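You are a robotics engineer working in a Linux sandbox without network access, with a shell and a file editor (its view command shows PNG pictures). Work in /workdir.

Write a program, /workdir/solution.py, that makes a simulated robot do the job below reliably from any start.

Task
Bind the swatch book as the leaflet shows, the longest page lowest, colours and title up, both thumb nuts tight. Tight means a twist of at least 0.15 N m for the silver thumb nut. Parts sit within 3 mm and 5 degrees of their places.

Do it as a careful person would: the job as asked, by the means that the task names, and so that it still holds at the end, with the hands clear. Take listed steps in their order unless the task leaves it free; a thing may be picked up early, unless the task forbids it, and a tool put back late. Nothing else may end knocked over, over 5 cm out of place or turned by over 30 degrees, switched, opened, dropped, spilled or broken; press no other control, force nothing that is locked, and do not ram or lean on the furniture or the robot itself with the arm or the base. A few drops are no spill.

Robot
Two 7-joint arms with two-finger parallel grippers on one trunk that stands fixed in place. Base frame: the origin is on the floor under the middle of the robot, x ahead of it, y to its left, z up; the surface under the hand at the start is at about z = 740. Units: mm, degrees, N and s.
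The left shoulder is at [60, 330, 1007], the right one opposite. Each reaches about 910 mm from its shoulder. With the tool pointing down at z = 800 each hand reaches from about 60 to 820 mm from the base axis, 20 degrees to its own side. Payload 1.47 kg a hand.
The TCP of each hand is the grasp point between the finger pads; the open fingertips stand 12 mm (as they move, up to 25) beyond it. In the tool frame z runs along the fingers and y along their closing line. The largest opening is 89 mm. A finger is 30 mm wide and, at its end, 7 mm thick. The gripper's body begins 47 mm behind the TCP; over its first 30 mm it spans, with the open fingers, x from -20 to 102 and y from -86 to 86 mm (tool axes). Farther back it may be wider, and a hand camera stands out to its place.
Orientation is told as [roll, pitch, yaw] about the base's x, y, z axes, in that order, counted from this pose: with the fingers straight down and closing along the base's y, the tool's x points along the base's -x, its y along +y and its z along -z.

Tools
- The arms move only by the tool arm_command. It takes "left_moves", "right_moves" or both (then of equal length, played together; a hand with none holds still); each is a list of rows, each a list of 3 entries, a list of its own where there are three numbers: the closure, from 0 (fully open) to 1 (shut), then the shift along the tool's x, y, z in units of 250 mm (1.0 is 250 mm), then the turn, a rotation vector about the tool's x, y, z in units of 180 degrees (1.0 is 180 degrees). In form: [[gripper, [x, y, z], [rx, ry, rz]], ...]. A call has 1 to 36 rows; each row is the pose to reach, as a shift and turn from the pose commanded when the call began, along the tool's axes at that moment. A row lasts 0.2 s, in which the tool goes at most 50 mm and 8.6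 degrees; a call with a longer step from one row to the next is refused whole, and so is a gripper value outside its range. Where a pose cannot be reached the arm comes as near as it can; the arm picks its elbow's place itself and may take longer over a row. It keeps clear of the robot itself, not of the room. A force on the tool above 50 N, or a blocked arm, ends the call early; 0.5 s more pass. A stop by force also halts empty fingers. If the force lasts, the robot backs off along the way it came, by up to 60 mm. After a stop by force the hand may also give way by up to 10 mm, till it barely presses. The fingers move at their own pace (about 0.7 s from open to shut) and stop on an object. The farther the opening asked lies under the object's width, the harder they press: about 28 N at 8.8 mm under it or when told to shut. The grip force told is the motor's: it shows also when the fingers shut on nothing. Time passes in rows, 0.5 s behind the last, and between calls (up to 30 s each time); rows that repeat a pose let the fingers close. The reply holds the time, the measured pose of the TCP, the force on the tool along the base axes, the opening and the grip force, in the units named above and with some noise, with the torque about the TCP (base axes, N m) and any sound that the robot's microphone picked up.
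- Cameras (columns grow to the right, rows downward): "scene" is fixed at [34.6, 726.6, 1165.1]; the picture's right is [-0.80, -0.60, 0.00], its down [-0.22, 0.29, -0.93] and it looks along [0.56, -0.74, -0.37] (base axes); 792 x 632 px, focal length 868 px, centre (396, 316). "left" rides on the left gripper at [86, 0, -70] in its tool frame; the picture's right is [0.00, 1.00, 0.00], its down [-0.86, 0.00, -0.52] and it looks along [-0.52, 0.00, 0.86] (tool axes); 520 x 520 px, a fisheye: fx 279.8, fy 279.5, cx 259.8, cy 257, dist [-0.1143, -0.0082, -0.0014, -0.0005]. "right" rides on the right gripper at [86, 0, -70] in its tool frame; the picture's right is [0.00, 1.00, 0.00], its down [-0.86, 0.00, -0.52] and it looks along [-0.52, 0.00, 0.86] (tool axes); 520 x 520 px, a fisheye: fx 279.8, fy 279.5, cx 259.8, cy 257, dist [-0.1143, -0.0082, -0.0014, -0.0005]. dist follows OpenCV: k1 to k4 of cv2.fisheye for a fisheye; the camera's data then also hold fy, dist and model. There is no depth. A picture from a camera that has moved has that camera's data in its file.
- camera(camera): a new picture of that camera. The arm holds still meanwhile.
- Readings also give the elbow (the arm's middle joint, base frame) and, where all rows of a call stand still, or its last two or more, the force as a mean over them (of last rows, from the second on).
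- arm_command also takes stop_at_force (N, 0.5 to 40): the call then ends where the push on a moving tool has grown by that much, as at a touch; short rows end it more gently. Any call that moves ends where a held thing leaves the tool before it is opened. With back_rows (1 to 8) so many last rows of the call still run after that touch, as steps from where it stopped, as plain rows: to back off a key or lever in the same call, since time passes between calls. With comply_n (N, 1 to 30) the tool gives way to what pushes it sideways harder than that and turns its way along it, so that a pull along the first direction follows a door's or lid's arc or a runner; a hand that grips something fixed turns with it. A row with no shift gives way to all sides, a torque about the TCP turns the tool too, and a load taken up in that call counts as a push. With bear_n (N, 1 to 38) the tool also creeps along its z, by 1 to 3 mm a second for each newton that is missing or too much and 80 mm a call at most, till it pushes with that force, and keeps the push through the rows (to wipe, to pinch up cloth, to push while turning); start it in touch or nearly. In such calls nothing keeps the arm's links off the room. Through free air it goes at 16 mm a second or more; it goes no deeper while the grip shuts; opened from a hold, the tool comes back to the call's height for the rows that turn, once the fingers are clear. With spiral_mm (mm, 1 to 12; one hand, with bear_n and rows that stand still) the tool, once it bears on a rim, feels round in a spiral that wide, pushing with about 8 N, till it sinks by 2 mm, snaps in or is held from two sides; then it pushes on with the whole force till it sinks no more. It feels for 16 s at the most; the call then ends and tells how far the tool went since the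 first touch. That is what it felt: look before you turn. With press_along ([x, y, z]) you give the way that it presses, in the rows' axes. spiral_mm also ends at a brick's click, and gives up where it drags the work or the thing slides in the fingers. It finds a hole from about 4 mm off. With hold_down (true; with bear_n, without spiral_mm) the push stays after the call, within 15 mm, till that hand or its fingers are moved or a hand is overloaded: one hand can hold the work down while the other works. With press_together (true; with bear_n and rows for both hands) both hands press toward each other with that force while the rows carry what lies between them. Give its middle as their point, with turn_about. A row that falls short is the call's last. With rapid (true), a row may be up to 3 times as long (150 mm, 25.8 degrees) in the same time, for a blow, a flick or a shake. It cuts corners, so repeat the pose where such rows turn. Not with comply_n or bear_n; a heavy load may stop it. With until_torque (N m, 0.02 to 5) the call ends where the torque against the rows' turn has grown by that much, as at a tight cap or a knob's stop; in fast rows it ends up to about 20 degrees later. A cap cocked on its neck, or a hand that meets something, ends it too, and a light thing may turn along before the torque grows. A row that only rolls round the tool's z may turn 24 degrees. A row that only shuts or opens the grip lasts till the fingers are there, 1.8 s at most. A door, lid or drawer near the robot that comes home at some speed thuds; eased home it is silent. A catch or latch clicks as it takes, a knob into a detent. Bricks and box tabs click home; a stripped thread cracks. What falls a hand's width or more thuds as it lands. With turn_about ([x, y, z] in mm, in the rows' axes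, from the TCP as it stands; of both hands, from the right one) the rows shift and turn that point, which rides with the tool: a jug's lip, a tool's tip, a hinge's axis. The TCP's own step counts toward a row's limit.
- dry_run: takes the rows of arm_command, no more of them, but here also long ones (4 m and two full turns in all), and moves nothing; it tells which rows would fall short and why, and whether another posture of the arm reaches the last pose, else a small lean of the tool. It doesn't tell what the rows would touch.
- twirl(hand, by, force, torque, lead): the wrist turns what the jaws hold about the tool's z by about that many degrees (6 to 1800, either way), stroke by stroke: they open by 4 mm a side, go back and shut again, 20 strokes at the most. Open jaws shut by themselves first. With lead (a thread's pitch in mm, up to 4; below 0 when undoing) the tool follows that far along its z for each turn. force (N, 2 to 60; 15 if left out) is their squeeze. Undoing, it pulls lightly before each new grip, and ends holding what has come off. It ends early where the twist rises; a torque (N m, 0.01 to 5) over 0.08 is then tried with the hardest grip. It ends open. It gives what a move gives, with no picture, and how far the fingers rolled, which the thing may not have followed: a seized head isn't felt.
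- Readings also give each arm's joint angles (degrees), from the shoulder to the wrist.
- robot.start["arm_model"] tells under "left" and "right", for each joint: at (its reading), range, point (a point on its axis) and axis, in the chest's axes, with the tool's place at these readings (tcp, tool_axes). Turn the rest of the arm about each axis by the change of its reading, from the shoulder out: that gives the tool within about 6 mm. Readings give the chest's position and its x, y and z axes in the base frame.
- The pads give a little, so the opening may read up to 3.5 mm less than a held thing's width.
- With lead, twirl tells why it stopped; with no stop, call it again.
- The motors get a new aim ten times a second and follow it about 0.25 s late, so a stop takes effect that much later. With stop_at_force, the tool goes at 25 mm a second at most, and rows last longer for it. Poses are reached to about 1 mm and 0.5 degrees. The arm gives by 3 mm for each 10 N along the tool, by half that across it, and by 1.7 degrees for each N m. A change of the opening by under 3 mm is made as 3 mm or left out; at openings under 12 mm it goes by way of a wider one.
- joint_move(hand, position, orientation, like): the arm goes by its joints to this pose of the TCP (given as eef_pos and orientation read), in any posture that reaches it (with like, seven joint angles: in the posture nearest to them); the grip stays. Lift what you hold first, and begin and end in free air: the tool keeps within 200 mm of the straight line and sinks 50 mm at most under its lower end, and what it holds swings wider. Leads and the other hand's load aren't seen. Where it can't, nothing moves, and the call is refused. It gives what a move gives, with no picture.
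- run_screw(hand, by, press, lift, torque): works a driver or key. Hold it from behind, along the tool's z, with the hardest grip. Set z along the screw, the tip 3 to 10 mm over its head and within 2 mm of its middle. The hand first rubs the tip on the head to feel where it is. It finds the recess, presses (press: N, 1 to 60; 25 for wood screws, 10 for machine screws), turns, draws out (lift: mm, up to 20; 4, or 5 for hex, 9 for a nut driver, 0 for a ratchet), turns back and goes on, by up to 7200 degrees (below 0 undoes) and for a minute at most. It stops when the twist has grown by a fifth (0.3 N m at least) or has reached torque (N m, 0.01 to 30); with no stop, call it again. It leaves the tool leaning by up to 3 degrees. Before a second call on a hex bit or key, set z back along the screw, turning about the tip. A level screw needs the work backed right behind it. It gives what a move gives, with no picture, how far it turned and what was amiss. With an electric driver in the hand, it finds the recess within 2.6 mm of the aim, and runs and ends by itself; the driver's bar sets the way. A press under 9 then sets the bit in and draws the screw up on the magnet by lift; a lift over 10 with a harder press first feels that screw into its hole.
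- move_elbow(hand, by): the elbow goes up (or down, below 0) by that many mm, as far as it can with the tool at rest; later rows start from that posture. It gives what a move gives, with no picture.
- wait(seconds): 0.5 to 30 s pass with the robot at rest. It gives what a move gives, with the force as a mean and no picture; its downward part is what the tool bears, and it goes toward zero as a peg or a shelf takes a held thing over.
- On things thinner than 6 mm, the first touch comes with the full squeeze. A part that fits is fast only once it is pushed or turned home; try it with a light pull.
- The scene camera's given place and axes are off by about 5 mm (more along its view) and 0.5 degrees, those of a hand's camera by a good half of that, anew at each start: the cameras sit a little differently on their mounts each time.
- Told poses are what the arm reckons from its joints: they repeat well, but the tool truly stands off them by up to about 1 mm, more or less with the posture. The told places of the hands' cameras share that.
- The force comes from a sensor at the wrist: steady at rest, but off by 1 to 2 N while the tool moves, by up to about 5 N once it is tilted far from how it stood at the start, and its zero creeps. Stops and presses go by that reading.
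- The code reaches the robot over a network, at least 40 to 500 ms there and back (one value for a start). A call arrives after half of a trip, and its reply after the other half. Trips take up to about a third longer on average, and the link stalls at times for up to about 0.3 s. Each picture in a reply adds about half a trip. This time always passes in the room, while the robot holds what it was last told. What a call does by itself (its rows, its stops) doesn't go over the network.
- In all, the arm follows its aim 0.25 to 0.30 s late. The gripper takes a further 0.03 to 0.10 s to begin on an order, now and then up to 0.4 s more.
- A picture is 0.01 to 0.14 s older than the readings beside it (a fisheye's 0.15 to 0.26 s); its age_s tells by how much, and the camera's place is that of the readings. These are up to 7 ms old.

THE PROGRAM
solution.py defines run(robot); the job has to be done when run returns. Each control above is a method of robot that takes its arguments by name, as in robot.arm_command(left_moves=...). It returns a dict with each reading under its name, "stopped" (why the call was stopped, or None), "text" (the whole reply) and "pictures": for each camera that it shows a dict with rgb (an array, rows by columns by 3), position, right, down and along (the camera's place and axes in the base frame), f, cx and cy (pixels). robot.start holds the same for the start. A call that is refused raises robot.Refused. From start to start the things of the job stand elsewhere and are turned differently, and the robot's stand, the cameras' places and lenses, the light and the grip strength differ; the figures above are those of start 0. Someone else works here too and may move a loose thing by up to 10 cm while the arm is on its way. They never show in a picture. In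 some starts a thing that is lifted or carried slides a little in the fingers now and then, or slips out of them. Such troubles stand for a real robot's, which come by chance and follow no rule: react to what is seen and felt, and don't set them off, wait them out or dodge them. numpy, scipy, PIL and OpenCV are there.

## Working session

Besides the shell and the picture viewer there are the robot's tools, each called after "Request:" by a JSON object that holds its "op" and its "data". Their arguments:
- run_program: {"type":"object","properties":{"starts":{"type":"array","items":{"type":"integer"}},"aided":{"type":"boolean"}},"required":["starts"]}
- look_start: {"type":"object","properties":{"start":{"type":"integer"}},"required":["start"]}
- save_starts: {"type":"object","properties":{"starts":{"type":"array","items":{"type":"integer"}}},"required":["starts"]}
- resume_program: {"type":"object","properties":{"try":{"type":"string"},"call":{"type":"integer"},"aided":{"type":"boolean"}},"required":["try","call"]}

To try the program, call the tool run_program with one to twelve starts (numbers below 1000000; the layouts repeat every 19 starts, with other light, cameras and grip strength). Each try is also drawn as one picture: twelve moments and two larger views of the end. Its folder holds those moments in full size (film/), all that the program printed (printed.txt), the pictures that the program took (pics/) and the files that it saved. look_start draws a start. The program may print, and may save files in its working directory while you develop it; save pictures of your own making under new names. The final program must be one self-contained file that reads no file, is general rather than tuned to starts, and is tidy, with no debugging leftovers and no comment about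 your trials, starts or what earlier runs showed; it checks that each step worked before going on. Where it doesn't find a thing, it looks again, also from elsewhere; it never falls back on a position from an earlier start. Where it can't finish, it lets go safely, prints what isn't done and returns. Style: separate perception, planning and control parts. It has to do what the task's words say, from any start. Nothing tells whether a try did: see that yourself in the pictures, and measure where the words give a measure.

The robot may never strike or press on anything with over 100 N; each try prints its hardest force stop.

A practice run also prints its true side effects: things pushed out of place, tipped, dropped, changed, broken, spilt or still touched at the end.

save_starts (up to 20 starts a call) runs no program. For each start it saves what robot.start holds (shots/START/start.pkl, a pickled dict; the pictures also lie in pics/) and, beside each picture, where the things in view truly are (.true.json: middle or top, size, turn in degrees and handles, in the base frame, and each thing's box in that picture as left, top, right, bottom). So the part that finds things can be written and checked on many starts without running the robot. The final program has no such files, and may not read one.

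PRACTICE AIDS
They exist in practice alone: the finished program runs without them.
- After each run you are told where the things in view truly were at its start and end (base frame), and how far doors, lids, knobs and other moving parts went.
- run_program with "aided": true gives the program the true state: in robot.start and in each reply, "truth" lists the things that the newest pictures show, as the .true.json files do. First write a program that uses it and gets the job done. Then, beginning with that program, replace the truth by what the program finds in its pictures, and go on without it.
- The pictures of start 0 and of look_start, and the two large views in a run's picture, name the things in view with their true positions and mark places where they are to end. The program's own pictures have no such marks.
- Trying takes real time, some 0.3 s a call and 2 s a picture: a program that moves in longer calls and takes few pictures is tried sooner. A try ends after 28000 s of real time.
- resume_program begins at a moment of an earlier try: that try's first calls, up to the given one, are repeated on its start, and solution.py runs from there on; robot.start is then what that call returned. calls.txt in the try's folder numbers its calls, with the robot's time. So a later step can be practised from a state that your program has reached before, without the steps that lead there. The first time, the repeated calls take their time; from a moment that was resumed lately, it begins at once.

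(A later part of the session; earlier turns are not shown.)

View /workdir/v/sc0.png

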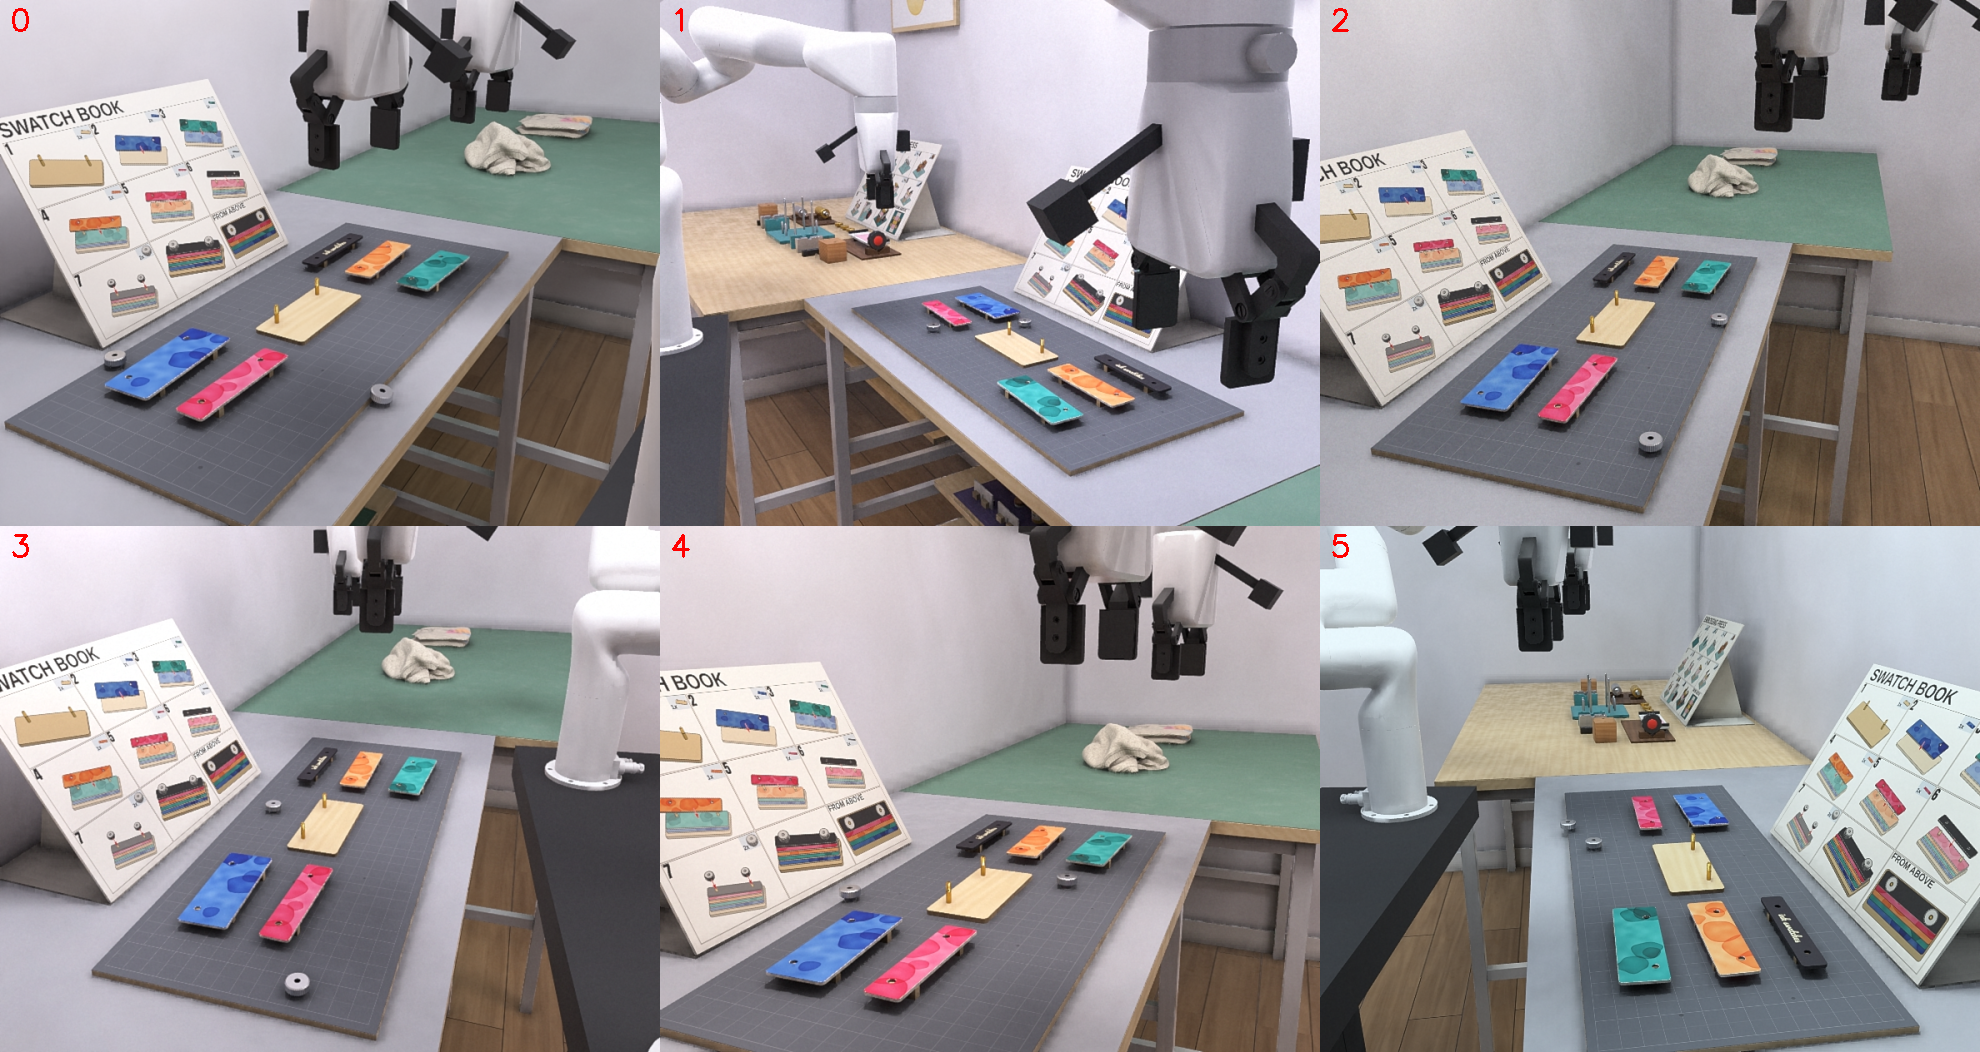

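View /workdir/v/sc6.png

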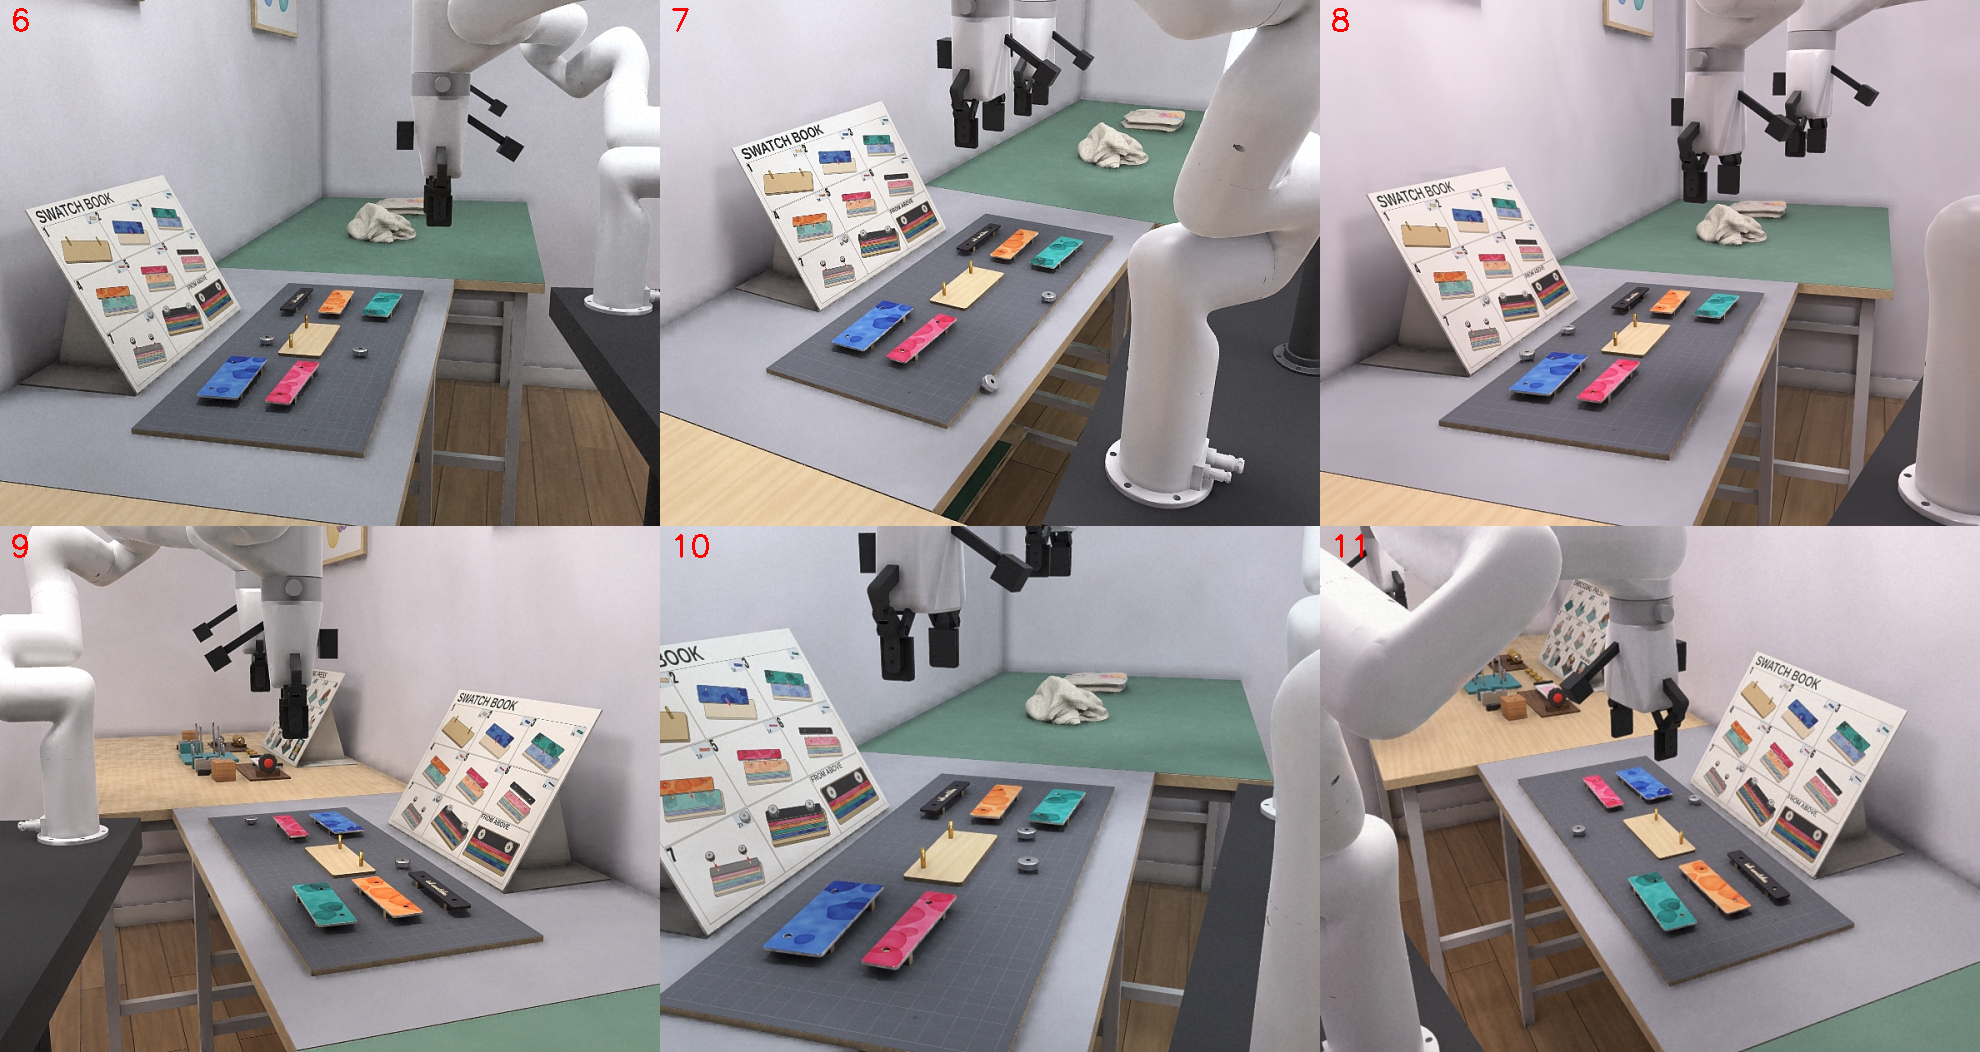

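View /workdir/v/sc12.png

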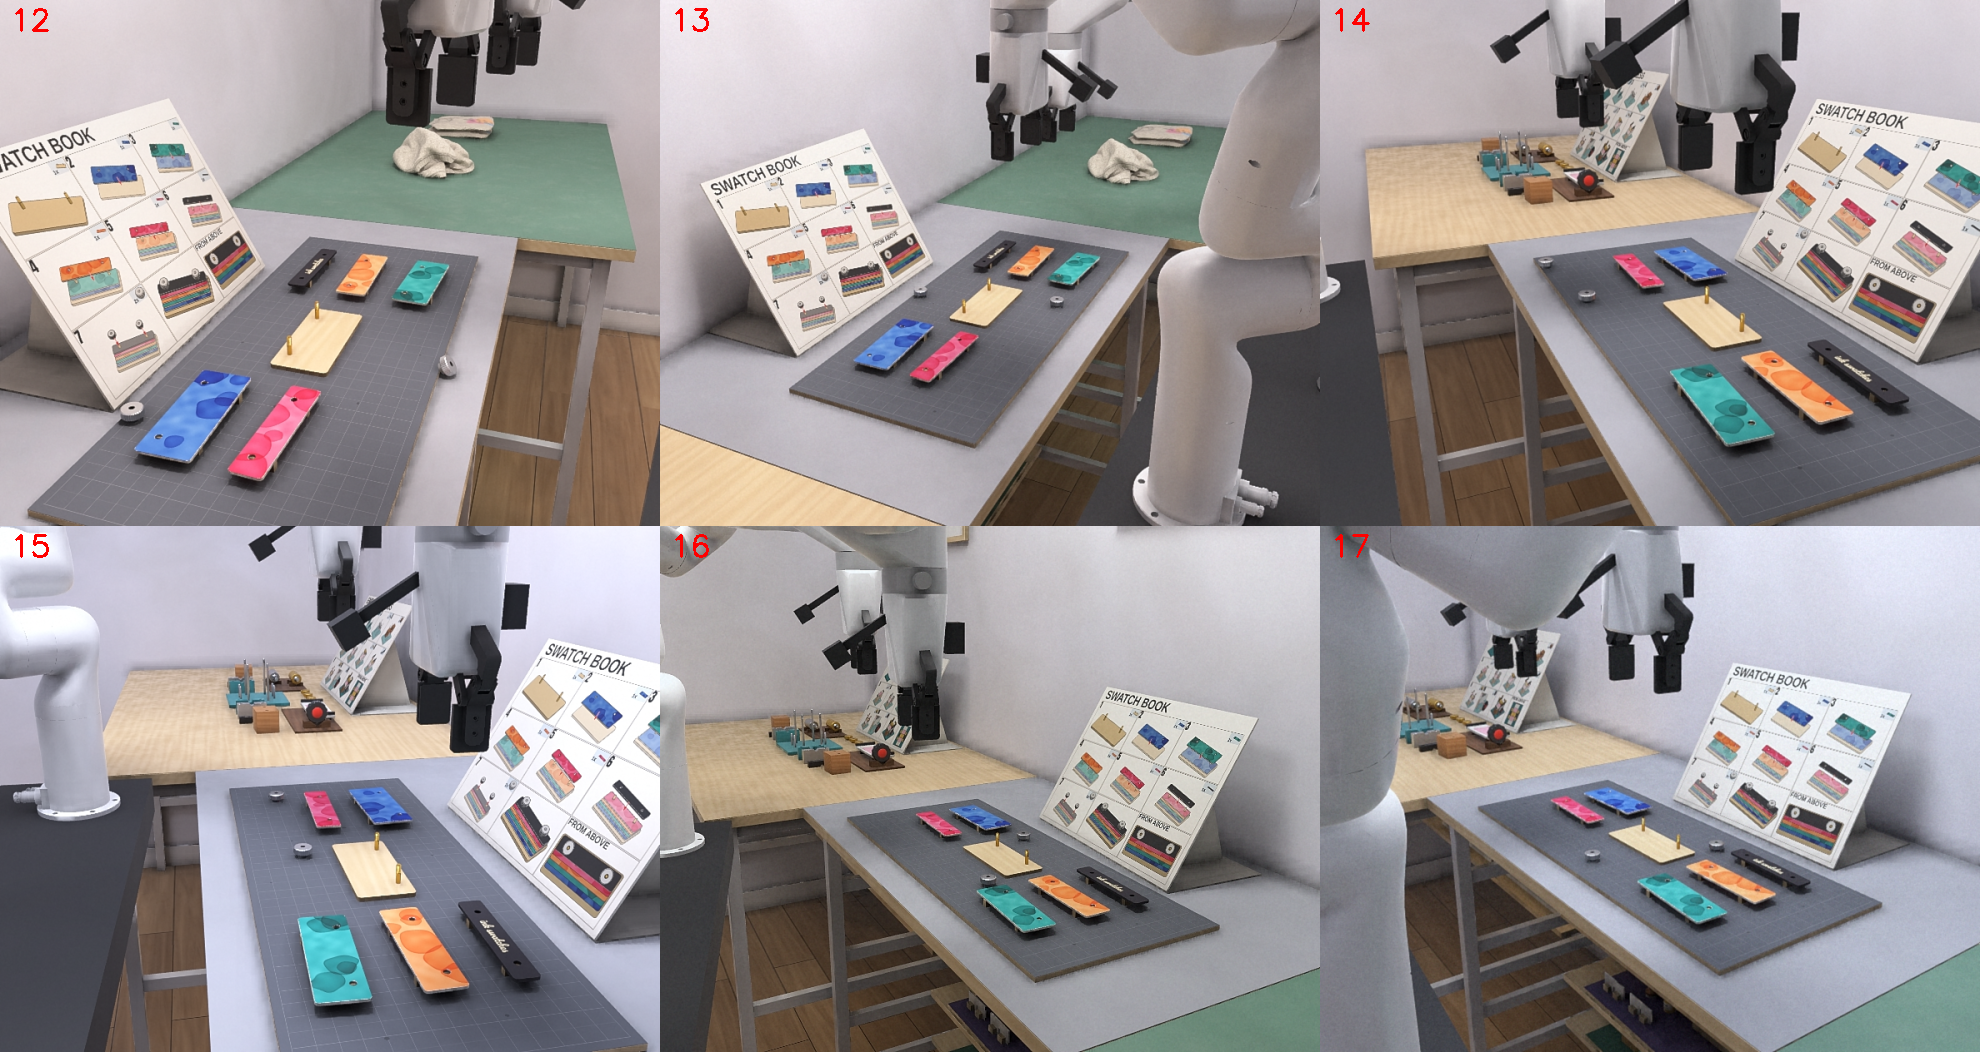

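```bash
mkdir -p /workdir/dev && cd /workdir && cat > dev/base.py <<'EOF'
import numpy as np, cv2, pickle, time
from scipy.spatial.transform import Rotation as Rot
R_DOWN = np.diag([-1.0, 1.0, -1.0])
def rpy_to_R(rpy): return Rot.from_euler('xyz', rpy, degrees=True).as_matrix() @ R_DOWN
def down(yaw): return rpy_to_R([0,0,yaw])
def tip_reach(w): return 12 + np.sqrt(55**2-(35.465-(88.8-w)/2)**2)-42.04
class Ex:
    def __init__(s, robot):
        s.r=robot; s.last=robot.start; s.g={'left':0.0,'right':0.0}; s.log=[]
    def upd(s,rep,tag=''):
        s.last={**s.last,**rep}; return rep
    def pose(s,h): return np.array(s.last[h+'_eef_pos'],float), rpy_to_R(s.last[h+'_orientation'])
    def rows(s,h,p,R,step=40,ang=8,g=None,hold=0):
        p0,R0=s.pose(h)
        p=p0 if p is None else np.array(p,float); R=R0 if R is None else R
        d=R0.T@(p-p0); rv=Rot.from_matrix(R0.T@R).as_rotvec(degrees=True)
        n=max(1,int(np.ceil(max(np.linalg.norm(d)/step,np.linalg.norm(rv)/ang))))
        if g is not None: s.g[h]=g
        rows=[[s.g[h],(d*k/n/250).tolist(),(rv*k/n/180).tolist()] for k in range(1,n+1)]
        return rows+[rows[-1]]*hold
    def move(s,h,p=None,R=None,step=40,ang=8,g=None,hold=0,**kw):
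        rows=s.rows(h,p,R,step,ang,g,hold)
        rep=s.upd(s.r.arm_command(**{h+'_moves':rows},**kw))
        s.show(h,rep,p); return rep
    def grip(s,h,w,n=1):
        s.g[h]=float(np.clip(1-w/88.8,0,1))
        rep=s.upd(s.r.arm_command(**{h+'_moves':[[s.g[h],[0,0,0],[0,0,0]]]*n})); s.show(h,rep); return rep
    def show(s,h,rep,p=None):
        print('t',rep.get('time'),h,'aim',None if p is None else np.round(p,1),'pos',rep.get(h+'_eef_pos'),rep.get(h+'_orientation'),'F',rep.get(h+'_force'),'T',rep.get(h+'_torque'),'w',rep.get(h+'_width'),rep.get(h+'_gripper_force'),'stop',rep.get('stopped'),'pics',list(rep.get('pictures',{})))
    def pic(s,c,tag=''):
        rep=s.upd(s.r.camera(camera=c)); s.log.append((tag,c,rep)); return rep['pictures'][c]
    def save(s,name='log.pkl'): pickle.dump(s.log,open(name,'wb'))
def thing(truth,name): return [t for t in truth if t['name']==name]
EOF
cat > dev/e1.py <<'EOF'
def run(robot):
    e=Ex(robot)
    T=robot.start['truth']; print(T)
    b=thing(T,'swatch book back')[0]; c=np.array(b['centre']); yaw=b['yaw']+180
    u=np.array([np.cos(np.radians(yaw)),np.sin(np.radians(yaw)),0]); n=np.array([u[1],-u[0],0])
    rep=e.move('right',[400,-400,1000],down(0)); print(rep['text']); print(rep.keys())
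    e.move('left',c+[0,0,140],down(yaw))
    e.pic('left','book140'); print(e.last['text'])
    e.move('left',c+n*20+[0,0,60],down(yaw))
    e.pic('left','book60')
    e.move('left',c+n*20+[0,0,25],down(yaw))
    e.pic('left','book25')
    e.move('left',c+[0,0,100],down(yaw))
    for name in ['blue swatch page','pink swatch page']:
        t=thing(T,name)[0]; c=np.array(t['centre'])
        e.move('left',c+[0,0,100],down(t['yaw']+180))
        e.move('left',c+[0,0,25],down(t['yaw']+180))
        e.pic('left',name)
        e.move('left',c+[0,0,100],down(t['yaw']+180))
    t=thing(T,'silver thumb nut'); t=min(t,key=lambda t:t['centre'][0]); c=np.array(t['centre'])
    e.move('left',c+[0,0,100],down(yaw))
    e.move('left',c+[0,0,35],down(yaw))
    e.pic('left','nut'); print(e.last['truth'])
    e.move('left',c+[0,0,150],down(yaw))
    # reach
    p0,R0=e.pose('right')
    for tgt in [(810,-90,785),(732,-108,785),(708,92,800),(696,90,790)]:
        for lean in [0,5,10,15,20]:
            R=Rot.from_euler('z',13,degrees=True).as_matrix()@Rot.from_euler('y',-lean,degrees=True).as_matrix()@down(-90)
            rows=e.rows('right',tgt,R,step=1000,ang=1000)
            r=robot.dry_run(right_moves=rows); print(tgt,lean,r['text'])
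    print(r.keys())
    e.save()
EOF
cat dev/base.py dev/e1.py > solution.py
```

```text
(no output)
```

Request:
{"op": "run_program", "data": {"starts": [0], "aided": true}}

```text
start 0: the program ran to its end; ended at 29 s after 40 calls; force stops 0; side effects: none; picture: runs/002_start0/film.png
truly, at the start (base frame, mm): blue swatch page middle [612.0, 275.0, 760.0], turned -80.0 degrees; teal swatch page middle [512.0, -142.0, 760.0], turned -85.0 degrees; orange swatch page middle [601.0, -130.0, 760.0], turned -81.0 degrees; pink swatch page middle [523.0, 263.0, 760.0], turned -84.0 degrees; black book cover middle [680.0, -119.0, 761.0], turned -83.0 degrees; silver thumb nut middle [671.0, 306.0, 755.0], turned -129.0 degrees; silver thumb nut middle [395.0, 175.0, 748.0], turned 153.0 degrees; swatch book back middle [576.0, 68.0, 763.0], turned -82.0 degrees; grey project board middle [569.0, 67.0, 749.0], turned -82.0 degrees
truly, at the end (base frame, mm): blue swatch page middle [612.0, 275.0, 760.0], turned -80.0 degrees; teal swatch page middle [512.0, -142.0, 760.0], turned -85.0 degrees; orange swatch page middle [601.0, -130.0, 760.0], turned -81.0 degrees; pink swatch page middle [523.0, 263.0, 760.0], turned -84.0 degrees; black book cover middle [680.0, -119.0, 761.0], turned -83.0 degrees; silver thumb nut middle [671.0, 306.0, 755.0], turned -129.0 degrees; silver thumb nut middle [395.0, 175.0, 748.0], turned 153.0 degrees; swatch book back middle [576.0, 68.0, 763.0], turned -82.0 degrees; grey project board middle [569.0, 67.0, 749.0], turned -82.0 degrees
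 short: row 1 (row 1: the arm is stretched; short by 74.0 mm and 10.0 degrees; no clear posture reaches the last pose from here; it does with the tool turned by [7.0, -29.0, 0.0] degrees about the base axes)
(810, -90, 785) 5 right hand would fall short: row 1 (row 1: the arm is stretched; short by 50.0 mm and 6.0 degrees; no clear posture reaches the last pose from here; it does with the tool turned by [7.0, -29.0, 0.0] degrees about the base axes)
(810, -90, 785) 10 right hand would fall short: row 1 (row 1: the arm is stretched; short by 25.0 mm and 3.0 degrees; no clear posture reaches the last pose from here; it does with the tool turned by [25.0, -16.0, 4.0] degrees about the base axes)
(810, -90, 785) 15 every row is in reach
(810, -90, 785) 20 every row is in reach
(732, -108, 785) 0 every row is in reach
(732, -108, 785) 5 every row is in reach
(732, -108, 785) 10 every row is in reach
(732, -108, 785) 15 every row is in reach
(732, -108, 785) 20 every row is in reach
(708, 92, 800) 0 right hand would fall short: row 1 (row 1: the arm is stretched; short by 59.0 mm and 7.0 degrees; no clear posture reaches the last pose from here; it does with the tool turned by [25.0, -16.0, 0.0] degrees about the base axes)
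(708, 92, 800) 5 right hand would fall short: row 1 (row 1: the arm is stretched; short by 35.0 mm and 4.0 degrees; no clear posture reaches the last pose from here; it does with the tool turned by [25.0, -16.0, 2.0] degrees about the base axes)
(708, 92, 800) 10 right hand would fall short: row 1 (row 1: the arm is stretched; short by 11.0 mm and 1.0 degrees; no clear posture reaches the last pose from here; it does with the tool turned by [25.0, -16.0, 4.0] degrees about the base axes)
(708, 92, 800) 15 every row is in reach
(708, 92, 800) 20 every row is in reach
(696, 90, 790) 0 right hand would fall short: row 1 (row 1: the arm is stretched; short by 45.0 mm and 5.0 degrees; no clear posture reaches the last pose from here; it does with the tool turned by [25.0, -16.0, 0.0] degrees about the base axes)
(696, 90, 790) 5 right hand would fall short: row 1 (row 1: the arm is stretched; short by 21.0 mm and 3.0 degrees; no clear posture reaches the last pose from here; it does with the tool turned by [25.0, -16.0, 2.0] degrees about the base axes)
(696, 90, 790) 10 every row is in reach
(696, 90, 790) 15 every row is in reach
(696, 90, 790) 20 every row is in reach
dict_keys(['stopped', 'text', 'every row is in reach', 'truth', 'pictures'])
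```

```bash
cd /workdir/runs/002_start0; ls . pics; head -c 5500 printed.txt | tail -c 4300; head -20 calls.txt
```

```text
.:
calls.txt
film
film.png
log.pkl
pics
printed.txt
solution.py

pics:
000_left.json
000_left.png
000_right.json
000_right.png
000_scene.json
000_scene.png
004_left.json
004_left.png
006_left.json
006_left.png
008_left.json
008_left.png
013_left.json
013_left.png
018_left.json
018_left.png
022_left.json
022_left.png
oard', 'centre': [569.0, 67.0, 749.0], 'size': [720.0, 300.0, 19.0], 'yaw': -82.0, 'tilt': 0, 'foot_top_z': [740.0, 759.0]}]
t 2.3 right aim [ 400 -400 1000] pos [400.2, -400.0, 1000.0] [0.1, 0.0, 0.0] F [-0.2, 0.3, 0.7] T [-0.04, -0.03, -0.01] w 88.8 0.1 stop None pics []
time: 2.3
left_eef_pos: [422.9, 187.4, 1016.7]
left_orientation: [0.0, 0.0, -0.1]
left_force: [0.3, 0.2, -0.2]
left_torque: [-0.03, 0.06, 0.01]
left_width: 88.8
left_gripper_force: 0.1
left_joint angles: [72.7, -24.5, -43.6, 125.4, -17.3, 73.6, -143.3]
left_elbow: [69.1, 423.9, 1289.0]
right_eef_pos: [400.2, -400.0, 1000.0]
right_orientation: [0.1, 0.0, 0.0]
right_force: [-0.2, 0.3, 0.7]
right_torque: [-0.04, -0.03, -0.01]
right_width: 88.8
right_gripper_force: 0.1
right_joint angles: [29.3, -31.1, -34.2, 135.0, -17.6, 72.3, -175.4]
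right_elbow: [-25.1, -412.0, 1280.2]
right joints allow a turn about the tool's z of: [360.0, -50.0]
chest position: [0.0, -0.0, 1007.0]
chest axes: [[1.0, -0.0001, 0.0], [0.0001, 1.0, 0.0], [0.0, 0.0, 1.0]]
dict_keys(['stopped', 'text', 'time', 'left_eef_pos', 'left_orientation', 'left_force', 'left_torque', 'left_width', 'left_gripper_force', 'left_joint angles', 'left_elbow', 'right_eef_pos', 'right_orientation', 'right_force', 'right_torque', 'right_width', 'right_gripper_force', 'right_joint angles', 'right_elbow', "right joints allow a turn about the tool's z of", 'chest position', 'chest axes', 'truth', 'pictures'])
t 5.7 left aim [576.  68. 903.] pos [576.8, 68.0, 903.1] [0.3, -0.1, 98.1] F [0.0, 0.0, 0.1] T [0.01, -0.01, 0.01] w 88.8 0.1 stop None pics []
taken
t 7.4 left aim [595.8  70.8 823. ] pos [595.8, 70.6, 823.9] [-0.3, 0.1, 97.9] F [0.2, -0.2, 0.3] T [0.04, 0.02, 0.0] w 88.8 0.2 stop None pics []
t 8.9 left aim [595.8  70.8 788. ] pos [595.4, 71.1, 787.3] [0.1, 0.1, 97.9] F [-0.1, 0.0, -0.3] T [0.0, 0.0, 0.01] w 88.8 0.1 stop None pics []
t 10.5 left aim [576.  68. 863.] pos [575.6, 67.3, 863.8] [-0.1, 0.0, 97.9] F [-0.1, 0.0, -0.1] T [0.0, -0.02, 0.02] w 88.8 0.0 stop None pics []
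t 12.5 left aim [612. 275. 860.] pos [611.1, 274.8, 859.4] [0.1, 0.1, 99.9] F [-0.3, -0.3, -0.5] T [0.01, -0.02, 0.02] w 88.8 0.0 stop None pics []
t 13.8 left aim [612. 275. 785.] pos [612.3, 276.2, 785.1] [0.0, -0.3, 100.2] F [0.0, 0.2, -0.2] T [-0.03, 0.01, 0.0] w 88.8 0.0 stop None pics []
t 15.4 left aim [612. 275. 860.] pos [611.5, 274.8, 859.5] [-0.1, 0.1, 100.2] F [0.0, 0.1, -0.5] T [-0.02, 0.01, 0.01] w 88.8 0.0 stop None pics []
t 16.7 left aim [523. 263. 860.] pos [523.1, 263.3, 860.4] [-0.2, -0.1, 95.9] F [-0.2, 0.1, -0.1] T [-0.02, -0.02, 0.0] w 88.8 0.0 stop None pics []
t 17.9 left aim [523. 263. 785.] pos [523.8, 263.2, 785.6] [0.1, 0.2, 96.0] F [0.1, 0.3, 0.0] T [-0.05, 0.01, 0.0] w 88.8 0.0 stop None pics []
t 19.4 left aim [523. 263. 860.] pos [522.7, 261.8, 860.0] [-0.1, 0.0, 95.9] F [0.2, -0.1, 0.5] T [0.01, 0.02, 0.0] w 88.8 0.1 stop None pics []
t 21.0 left aim [395. 175. 848.] pos [394.4, 175.8, 847.7] [0.1, 0.0, 98.3] F [-0.1, 0.4, -0.3] T [-0.05, 0.01, 0.01] w 88.8 0.1 stop None pics []
t 22.1 left aim [395. 175. 783.] pos [395.5, 174.6, 783.3] [0.3, 0.1, 97.9] F [-0.2, 0.4, -0.3] T [-0.06, -0.03, 0.01] w 88.8 0.1 stop None pics []
[{'name': 'blue swatch page', 'centre': [612.0, 275.0, 760.0], 'size': [150.0, 59.0, 3.0], 'yaw': -80.0, 'tilt': 0, 'foot_top_z': [759.0, 762.0]}, {'name': 'teal swatch page', 'centre': [512.0, -142.0, 760.0], 'size': [150.0, 51.0, 3.0], 'yaw': -85.0, 'tilt': 0, 'foot_top_z': [759.0, 762.0]}, {'name': 'orange swatch page', 'centre': [601.0, -130.0, 760.0], 'size': [150.0, 43.0, 3.0], 'yaw': -81.0, 'tilt': 0, 'foot_top_z': [759.0, 762.0]}, {'name': 'pink swatch page', 'centre': [523.0, 263.0, 760.0], 'size': [150.0, 35.0, 3.0], 'yaw': -84.0, 'tilt': 0, 'foot_top_z': [759.0, 762.0]}, {'name': 'black book cover', 'centre':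 [680.0, -119.0, 761.0], 'size': [150.0, 27.0, 4.0], 'yaw': -83.0, 'tilt': 0, 'foot_top_z': [759.0, 763.0]}, {'name': 'silver thumb nut', 'centre': [671.0, 306.0, 755.0], 'size': [24.0, 24.0, 14.0], 'yaw': -129.0, 'tilt': 0, 'foot_top_z': [748.0, 762.0]}, {'name': 'silver thumb nut', 'centre': [395.0, 175.0, 748.0], 'size': [24.0, 24.0, 14.0], 'yaw': 153.0, 'tilt': 12, 'foot_top_z': [738.0, 758.0]}, {'name': 'grey project board', 'centre': [569.0, 67.0, 749.0], 1 2.3 s arm_command
2 5.7 s arm_command
3 5.9 s camera
4 7.4 s arm_command
5 7.6 s camera
6 8.9 s arm_command
7 9.1 s camera
8 10.5 s arm_command
9 12.5 s arm_command
10 13.8 s arm_command
11 14.1 s camera
12 15.4 s arm_command
13 16.7 s arm_command
14 17.9 s arm_command
15 18.1 s camera
16 19.4 s arm_command
17 21.0 s arm_command
18 22.1 s arm_command
19 22.4 s camera
20 23.9 s arm_command
```

```bash
cd /workdir; cat > dev/sheet.py <<'EOF'
import sys,cv2,numpy as np,os
def sheet(files,out,cols=3,scale=1.25,crop=None,labels=None):
    ims=[]
    for i,f in enumerate(files):
        im=cv2.imread(f) if isinstance(f,str) else f
        if crop: im=im[crop[1]:crop[3],crop[0]:crop[2]]
        im=cv2.resize(im,None,fx=scale,fy=scale,interpolation=cv2.INTER_CUBIC)
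        lab=labels[i] if labels else (os.path.basename(f)[:-4] if isinstance(f,str) else str(i))
        cv2.putText(im,lab,(5,18),0,0.6,(0,255,0),2)
        ims.append(im)
    h=max(i.shape[0] for i in ims); w=max(i.shape[1] for i in ims)
    ims=[cv2.copyMakeBorder(i,0,h-i.shape[0],0,w-i.shape[1],0) for i in ims]
    while len(ims)%cols: ims.append(np.zeros_like(ims[0]))
    cv2.imwrite(out,np.vstack([np.hstack(ims[i:i+cols]) for i in range(0,len(ims),cols)]))
if __name__=='__main__':
    sheet(sys.argv[4:],sys.argv[1],int(sys.argv[2]),float(sys.argv[3]))
EOF
python3 dev/sheet.py v/a.png 3 1.27 runs/002_start0/pics/0{04,06,08,13,18,22}_left.png
```

```text
(no output)
```

View /workdir/v/a.png

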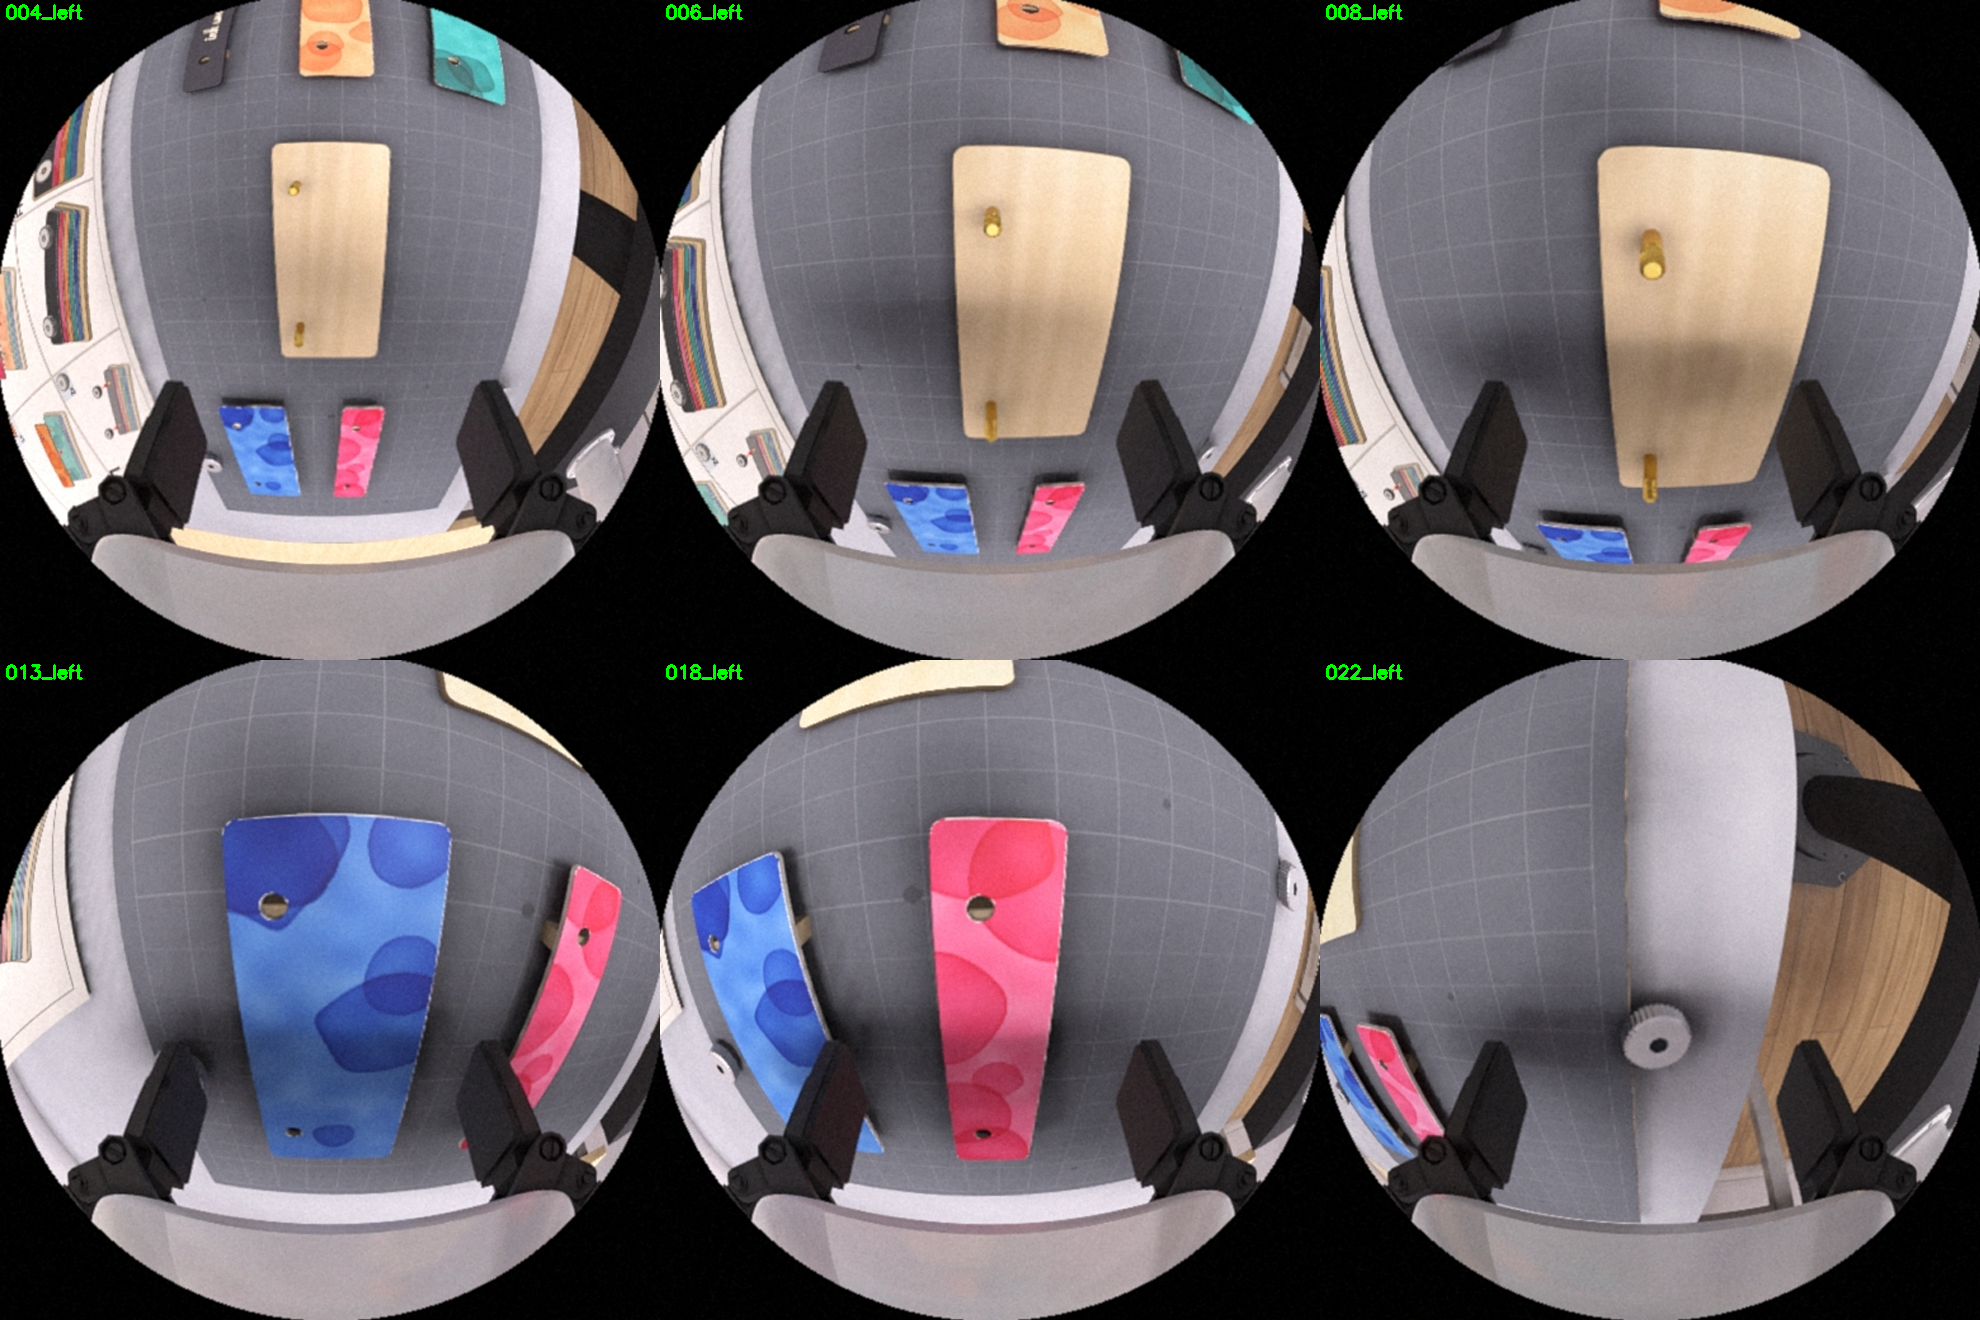

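```bash
cd /workdir; cat > dev/cam.py <<'EOF'
import numpy as np, cv2, json, pickle
class Cam:
    def __init__(s,d):
        s.p=np.array(d['position'],float); R=np.array([d['right'],d['down'],d['along']],float).T
        U,_,V=np.linalg.svd(R); s.R=U@V
        s.f=np.array([d['f'],d.get('fy',d['f'])]); s.c=np.array([d['cx'],d['cy']]); s.k=np.array(d['dist']) if 'dist' in d else None
        s.rgb=d.get('rgb')
    def project(s,P):
        q=(np.asarray(P,float)-s.p)@s.R
        if s.k is None: return q[...,:2]/q[...,2:]*s.f+s.c
        r=np.hypot(q[...,0],q[...,1]); th=np.arctan2(r,q[...,2]); t2=th*th
        td=th*(1+t2*(s.k[0]+t2*(s.k[1]+t2*(s.k[2]+t2*s.k[3]))))
        return q[...,:2]*(td/np.maximum(r,1e-9))[...,None]*s.f+s.c
    def ray(s,uv):
        m=(np.asarray(uv,float)-s.c)/s.f
        if s.k is None: d=np.concatenate([m,np.ones(m.shape[:-1]+(1,))],-1)
        else:
            td=np.hypot(m[...,0],m[...,1]); th=td.copy()
            for _ in range(12):
                t2=th*th; th=td/(1+t2*(s.k[0]+t2*(s.k[1]+t2*(s.k[2]+t2*s.k[3]))))
            d=np.concatenate([m*(np.sin(th)/np.maximum(td,1e-9))[...,None],np.cos(th)[...,None]],-1)
        d=d@s.R.T; return d/np.linalg.norm(d,axis=-1,keepdims=True)
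    def hit(s,uv,z):
        d=s.ray(uv); return s.p+d*((z-s.p[2])/d[...,2])[...,None]
    def rect(s,o,ex,ey,nx,ny,res):
        a,b=np.meshgrid((np.arange(nx)-(nx-1)/2)*res,(np.arange(ny)-(ny-1)/2)*res)
        P=np.array(o)+a[...,None]*ex+b[...,None]*ey; uv=s.project(P).astype(np.float32)
        return cv2.remap(s.rgb,uv[...,0],uv[...,1],cv2.INTER_CUBIC)
def load(path):
    d=json.load(open(path+'.json')); d['rgb']=cv2.imread(path+'.png')[...,::-1].copy(); return Cam(d)
EOF
python3 -c "
import sys; sys.path.insert(0,'dev')
from cam import *; from sheet import sheet
P='runs/002_start0/pics/'
def ax(y): y=np.radians(y); return np.array([np.cos(y),np.sin(y),0]),np.array([np.sin(y),-np.cos(y),0])
a=load(P+'013_left').rect([612,275,762],*ax(-80),960,420,1/6)[...,::-1]
b=load(P+'018_left').rect([523,263,762],*ax(-84),960,420,1/6)[...,::-1]
c=load(P+'008_left').rect([576,68,753],*ax(-82),990,480,1/6)[...,::-1]
im=cv2.imread(P+'008_left.png'); 
d=np.hstack([cv2.resize(im[170:230,235:285],None,fx=8,fy=8,interpolation=cv2.INTER_CUBIC),cv2.resize(im[345:405,240:280],None,fx=8,fy=8,interpolation=cv2.INTER_CUBIC)])
sheet([np.ascontiguousarray(x) for x in (a,b,c,d)],'v/a.png',2,1)
"

```

```text
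(no output)
```

View /workdir/v/a.png

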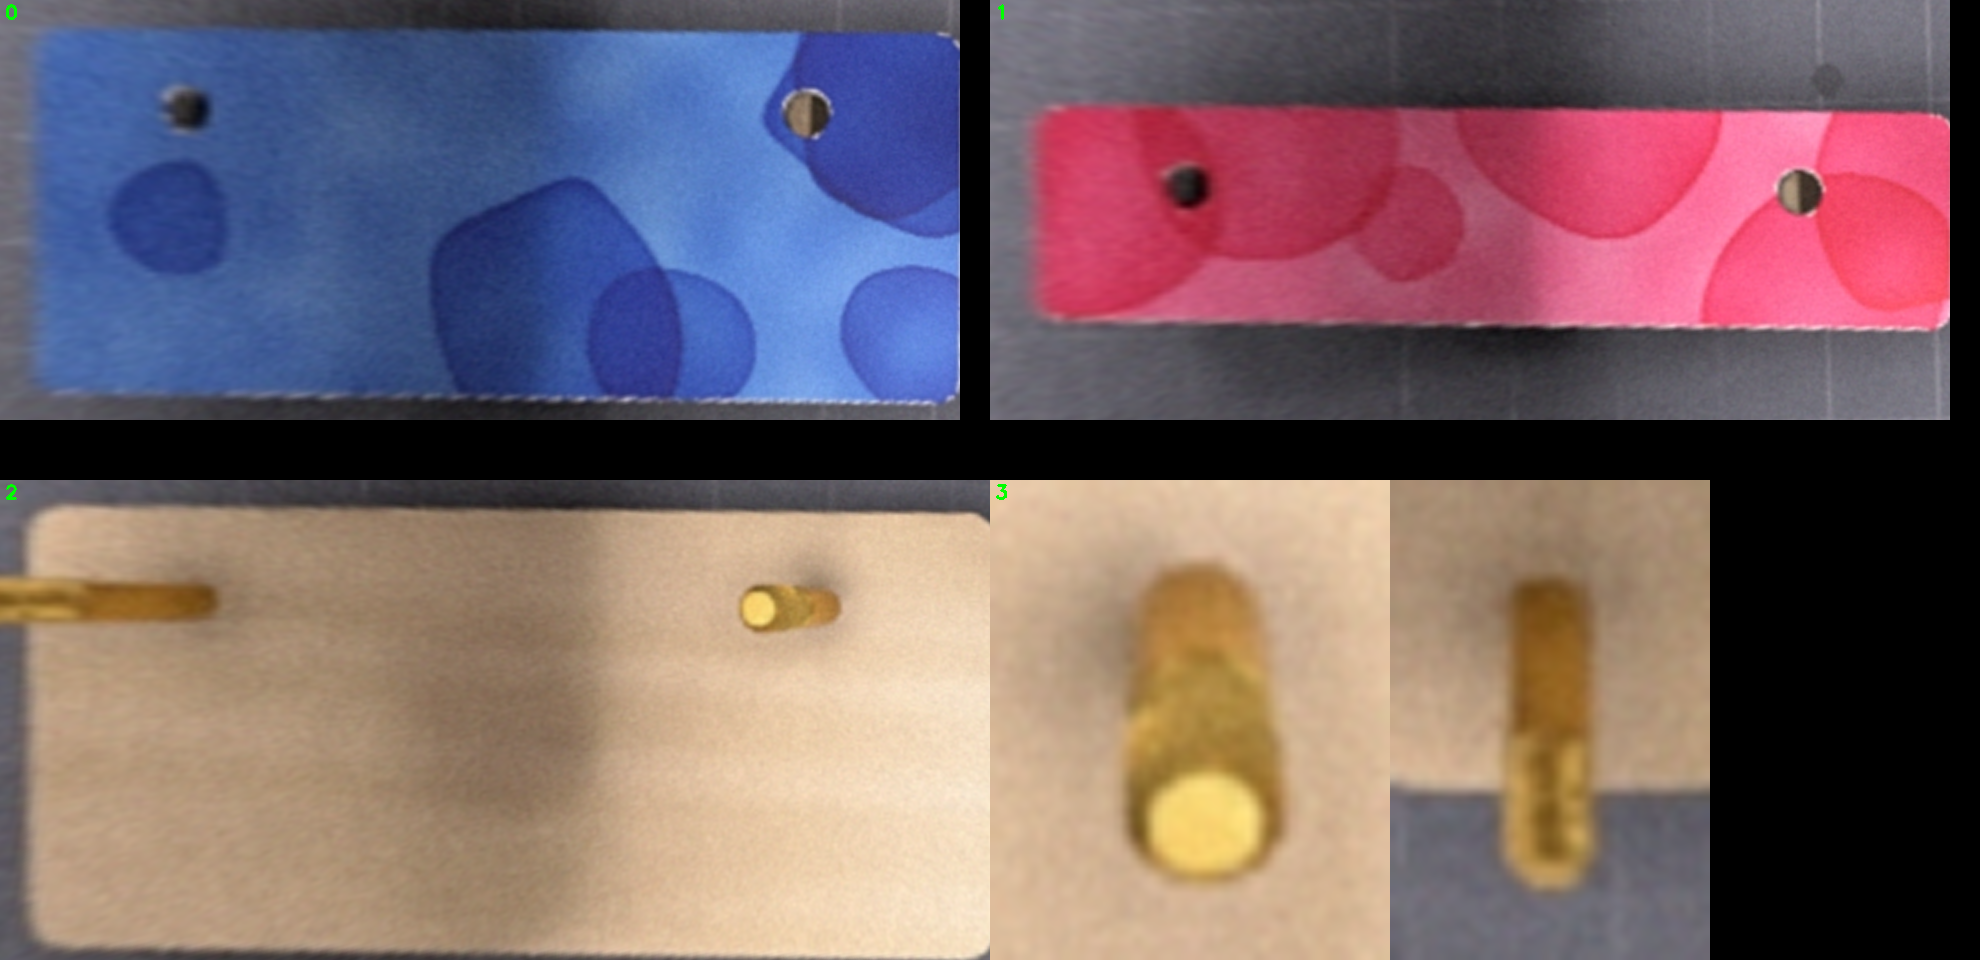

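```bash
cd /workdir && cat > dev/e2.py <<'EOF'
def axes(yaw):
    u=np.array([np.cos(np.radians(yaw)),np.sin(np.radians(yaw)),0]); return u,np.array([u[1],-u[0],0])
def run(robot):
    e=Ex(robot)
    T=robot.start['truth']
    b=thing(T,'swatch book back')[0]; cb=np.array(b['centre']); yb=b['yaw']+180; cb[2]=0
    u,n=axes(yb); Z=np.array([0,0,1.])
    def goto(h,p,R,**k):
        e.move(h,p,R,hold=1,**k)
    e.move('right',[400,-400,1000],down(0))
    e.move('left',cb+Z*860,down(yb),g=1.0)
    e.move('left',cb-n*10+Z*785,down(yb))
    e.pic('left','closed')
    r=e.move('left',cb-n*10+Z*770,down(yb),step=1,stop_at_force=3); print(r['text'])
    r=e.upd(robot.wait(seconds=0.5)); e.show('left',r)
    e.move('left',cb-n*10+Z*790,down(yb))
    e.move('left',cb-n*60+Z*790,down(yb))
    r=e.move('left',cb-n*60+Z*765,down(yb),step=1,stop_at_force=3)
    r=e.upd(robot.wait(seconds=0.5)); e.show('left',r)
    e.move('left',cb-n*60+Z*860,down(yb))
    for k,(name,h) in enumerate([('blue swatch page','left'),('teal swatch page','right'),('orange swatch page','right'),('pink swatch page','left'),('black book cover','right')]):
        print('=====',name)
        t=thing(T,name)[0]; c=np.array(t['centre']); c[2]=0; w=t['size'][1]
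        off=180 if h=='left' else 0
        R=down(t['yaw']+off); zg=759-4+tip_reach(w)
        e.move(h,c+Z*850,R,g=1-(w+14)/88.8)
        e.pic(h,name+' above')
        goto(h,c+Z*(zg+20),R)
        e.pic(h,name+' near')
        goto(h,c+Z*zg,R,step=10)
        e.grip(h,w-10)
        e.pic(h,name+' gripped')
        e.move(h,c+Z*(zg+45),R,step=15)
        e.pic(h,name+' lifted')
        tgt=cb+n*(35.5-16+13-w/2); R=down(b['yaw']+off); zp=779+3-4+tip_reach(w)
        goto(h,tgt+Z*(zg+45),R,step=25)
        goto(h,tgt+Z*zp,R,step=10)
        goto(h,tgt+Z*zp,R,step=10)
        e.pic(h,name+' over')
        e.move(h,tgt+Z*(750+3*k+tip_reach(w)),R,step=1,stop_at_force=3)
        e.pic(h,name+' down'); print([x for x in e.last['truth'] if x['name']==name])
        e.grip(h,w+8)
        p,_=e.pose(h)
        e.move(h,p+Z*50,R,step=15)
        e.pic(h,name+' released'); print([x for x in e.last['truth'] if x['name']==name])
        e.move(h,[450,300 if h=='left' else -300,900],R)
    e.save()
EOF
cat dev/base.py dev/e2.py > solution.py
```

```text
(no output)
```

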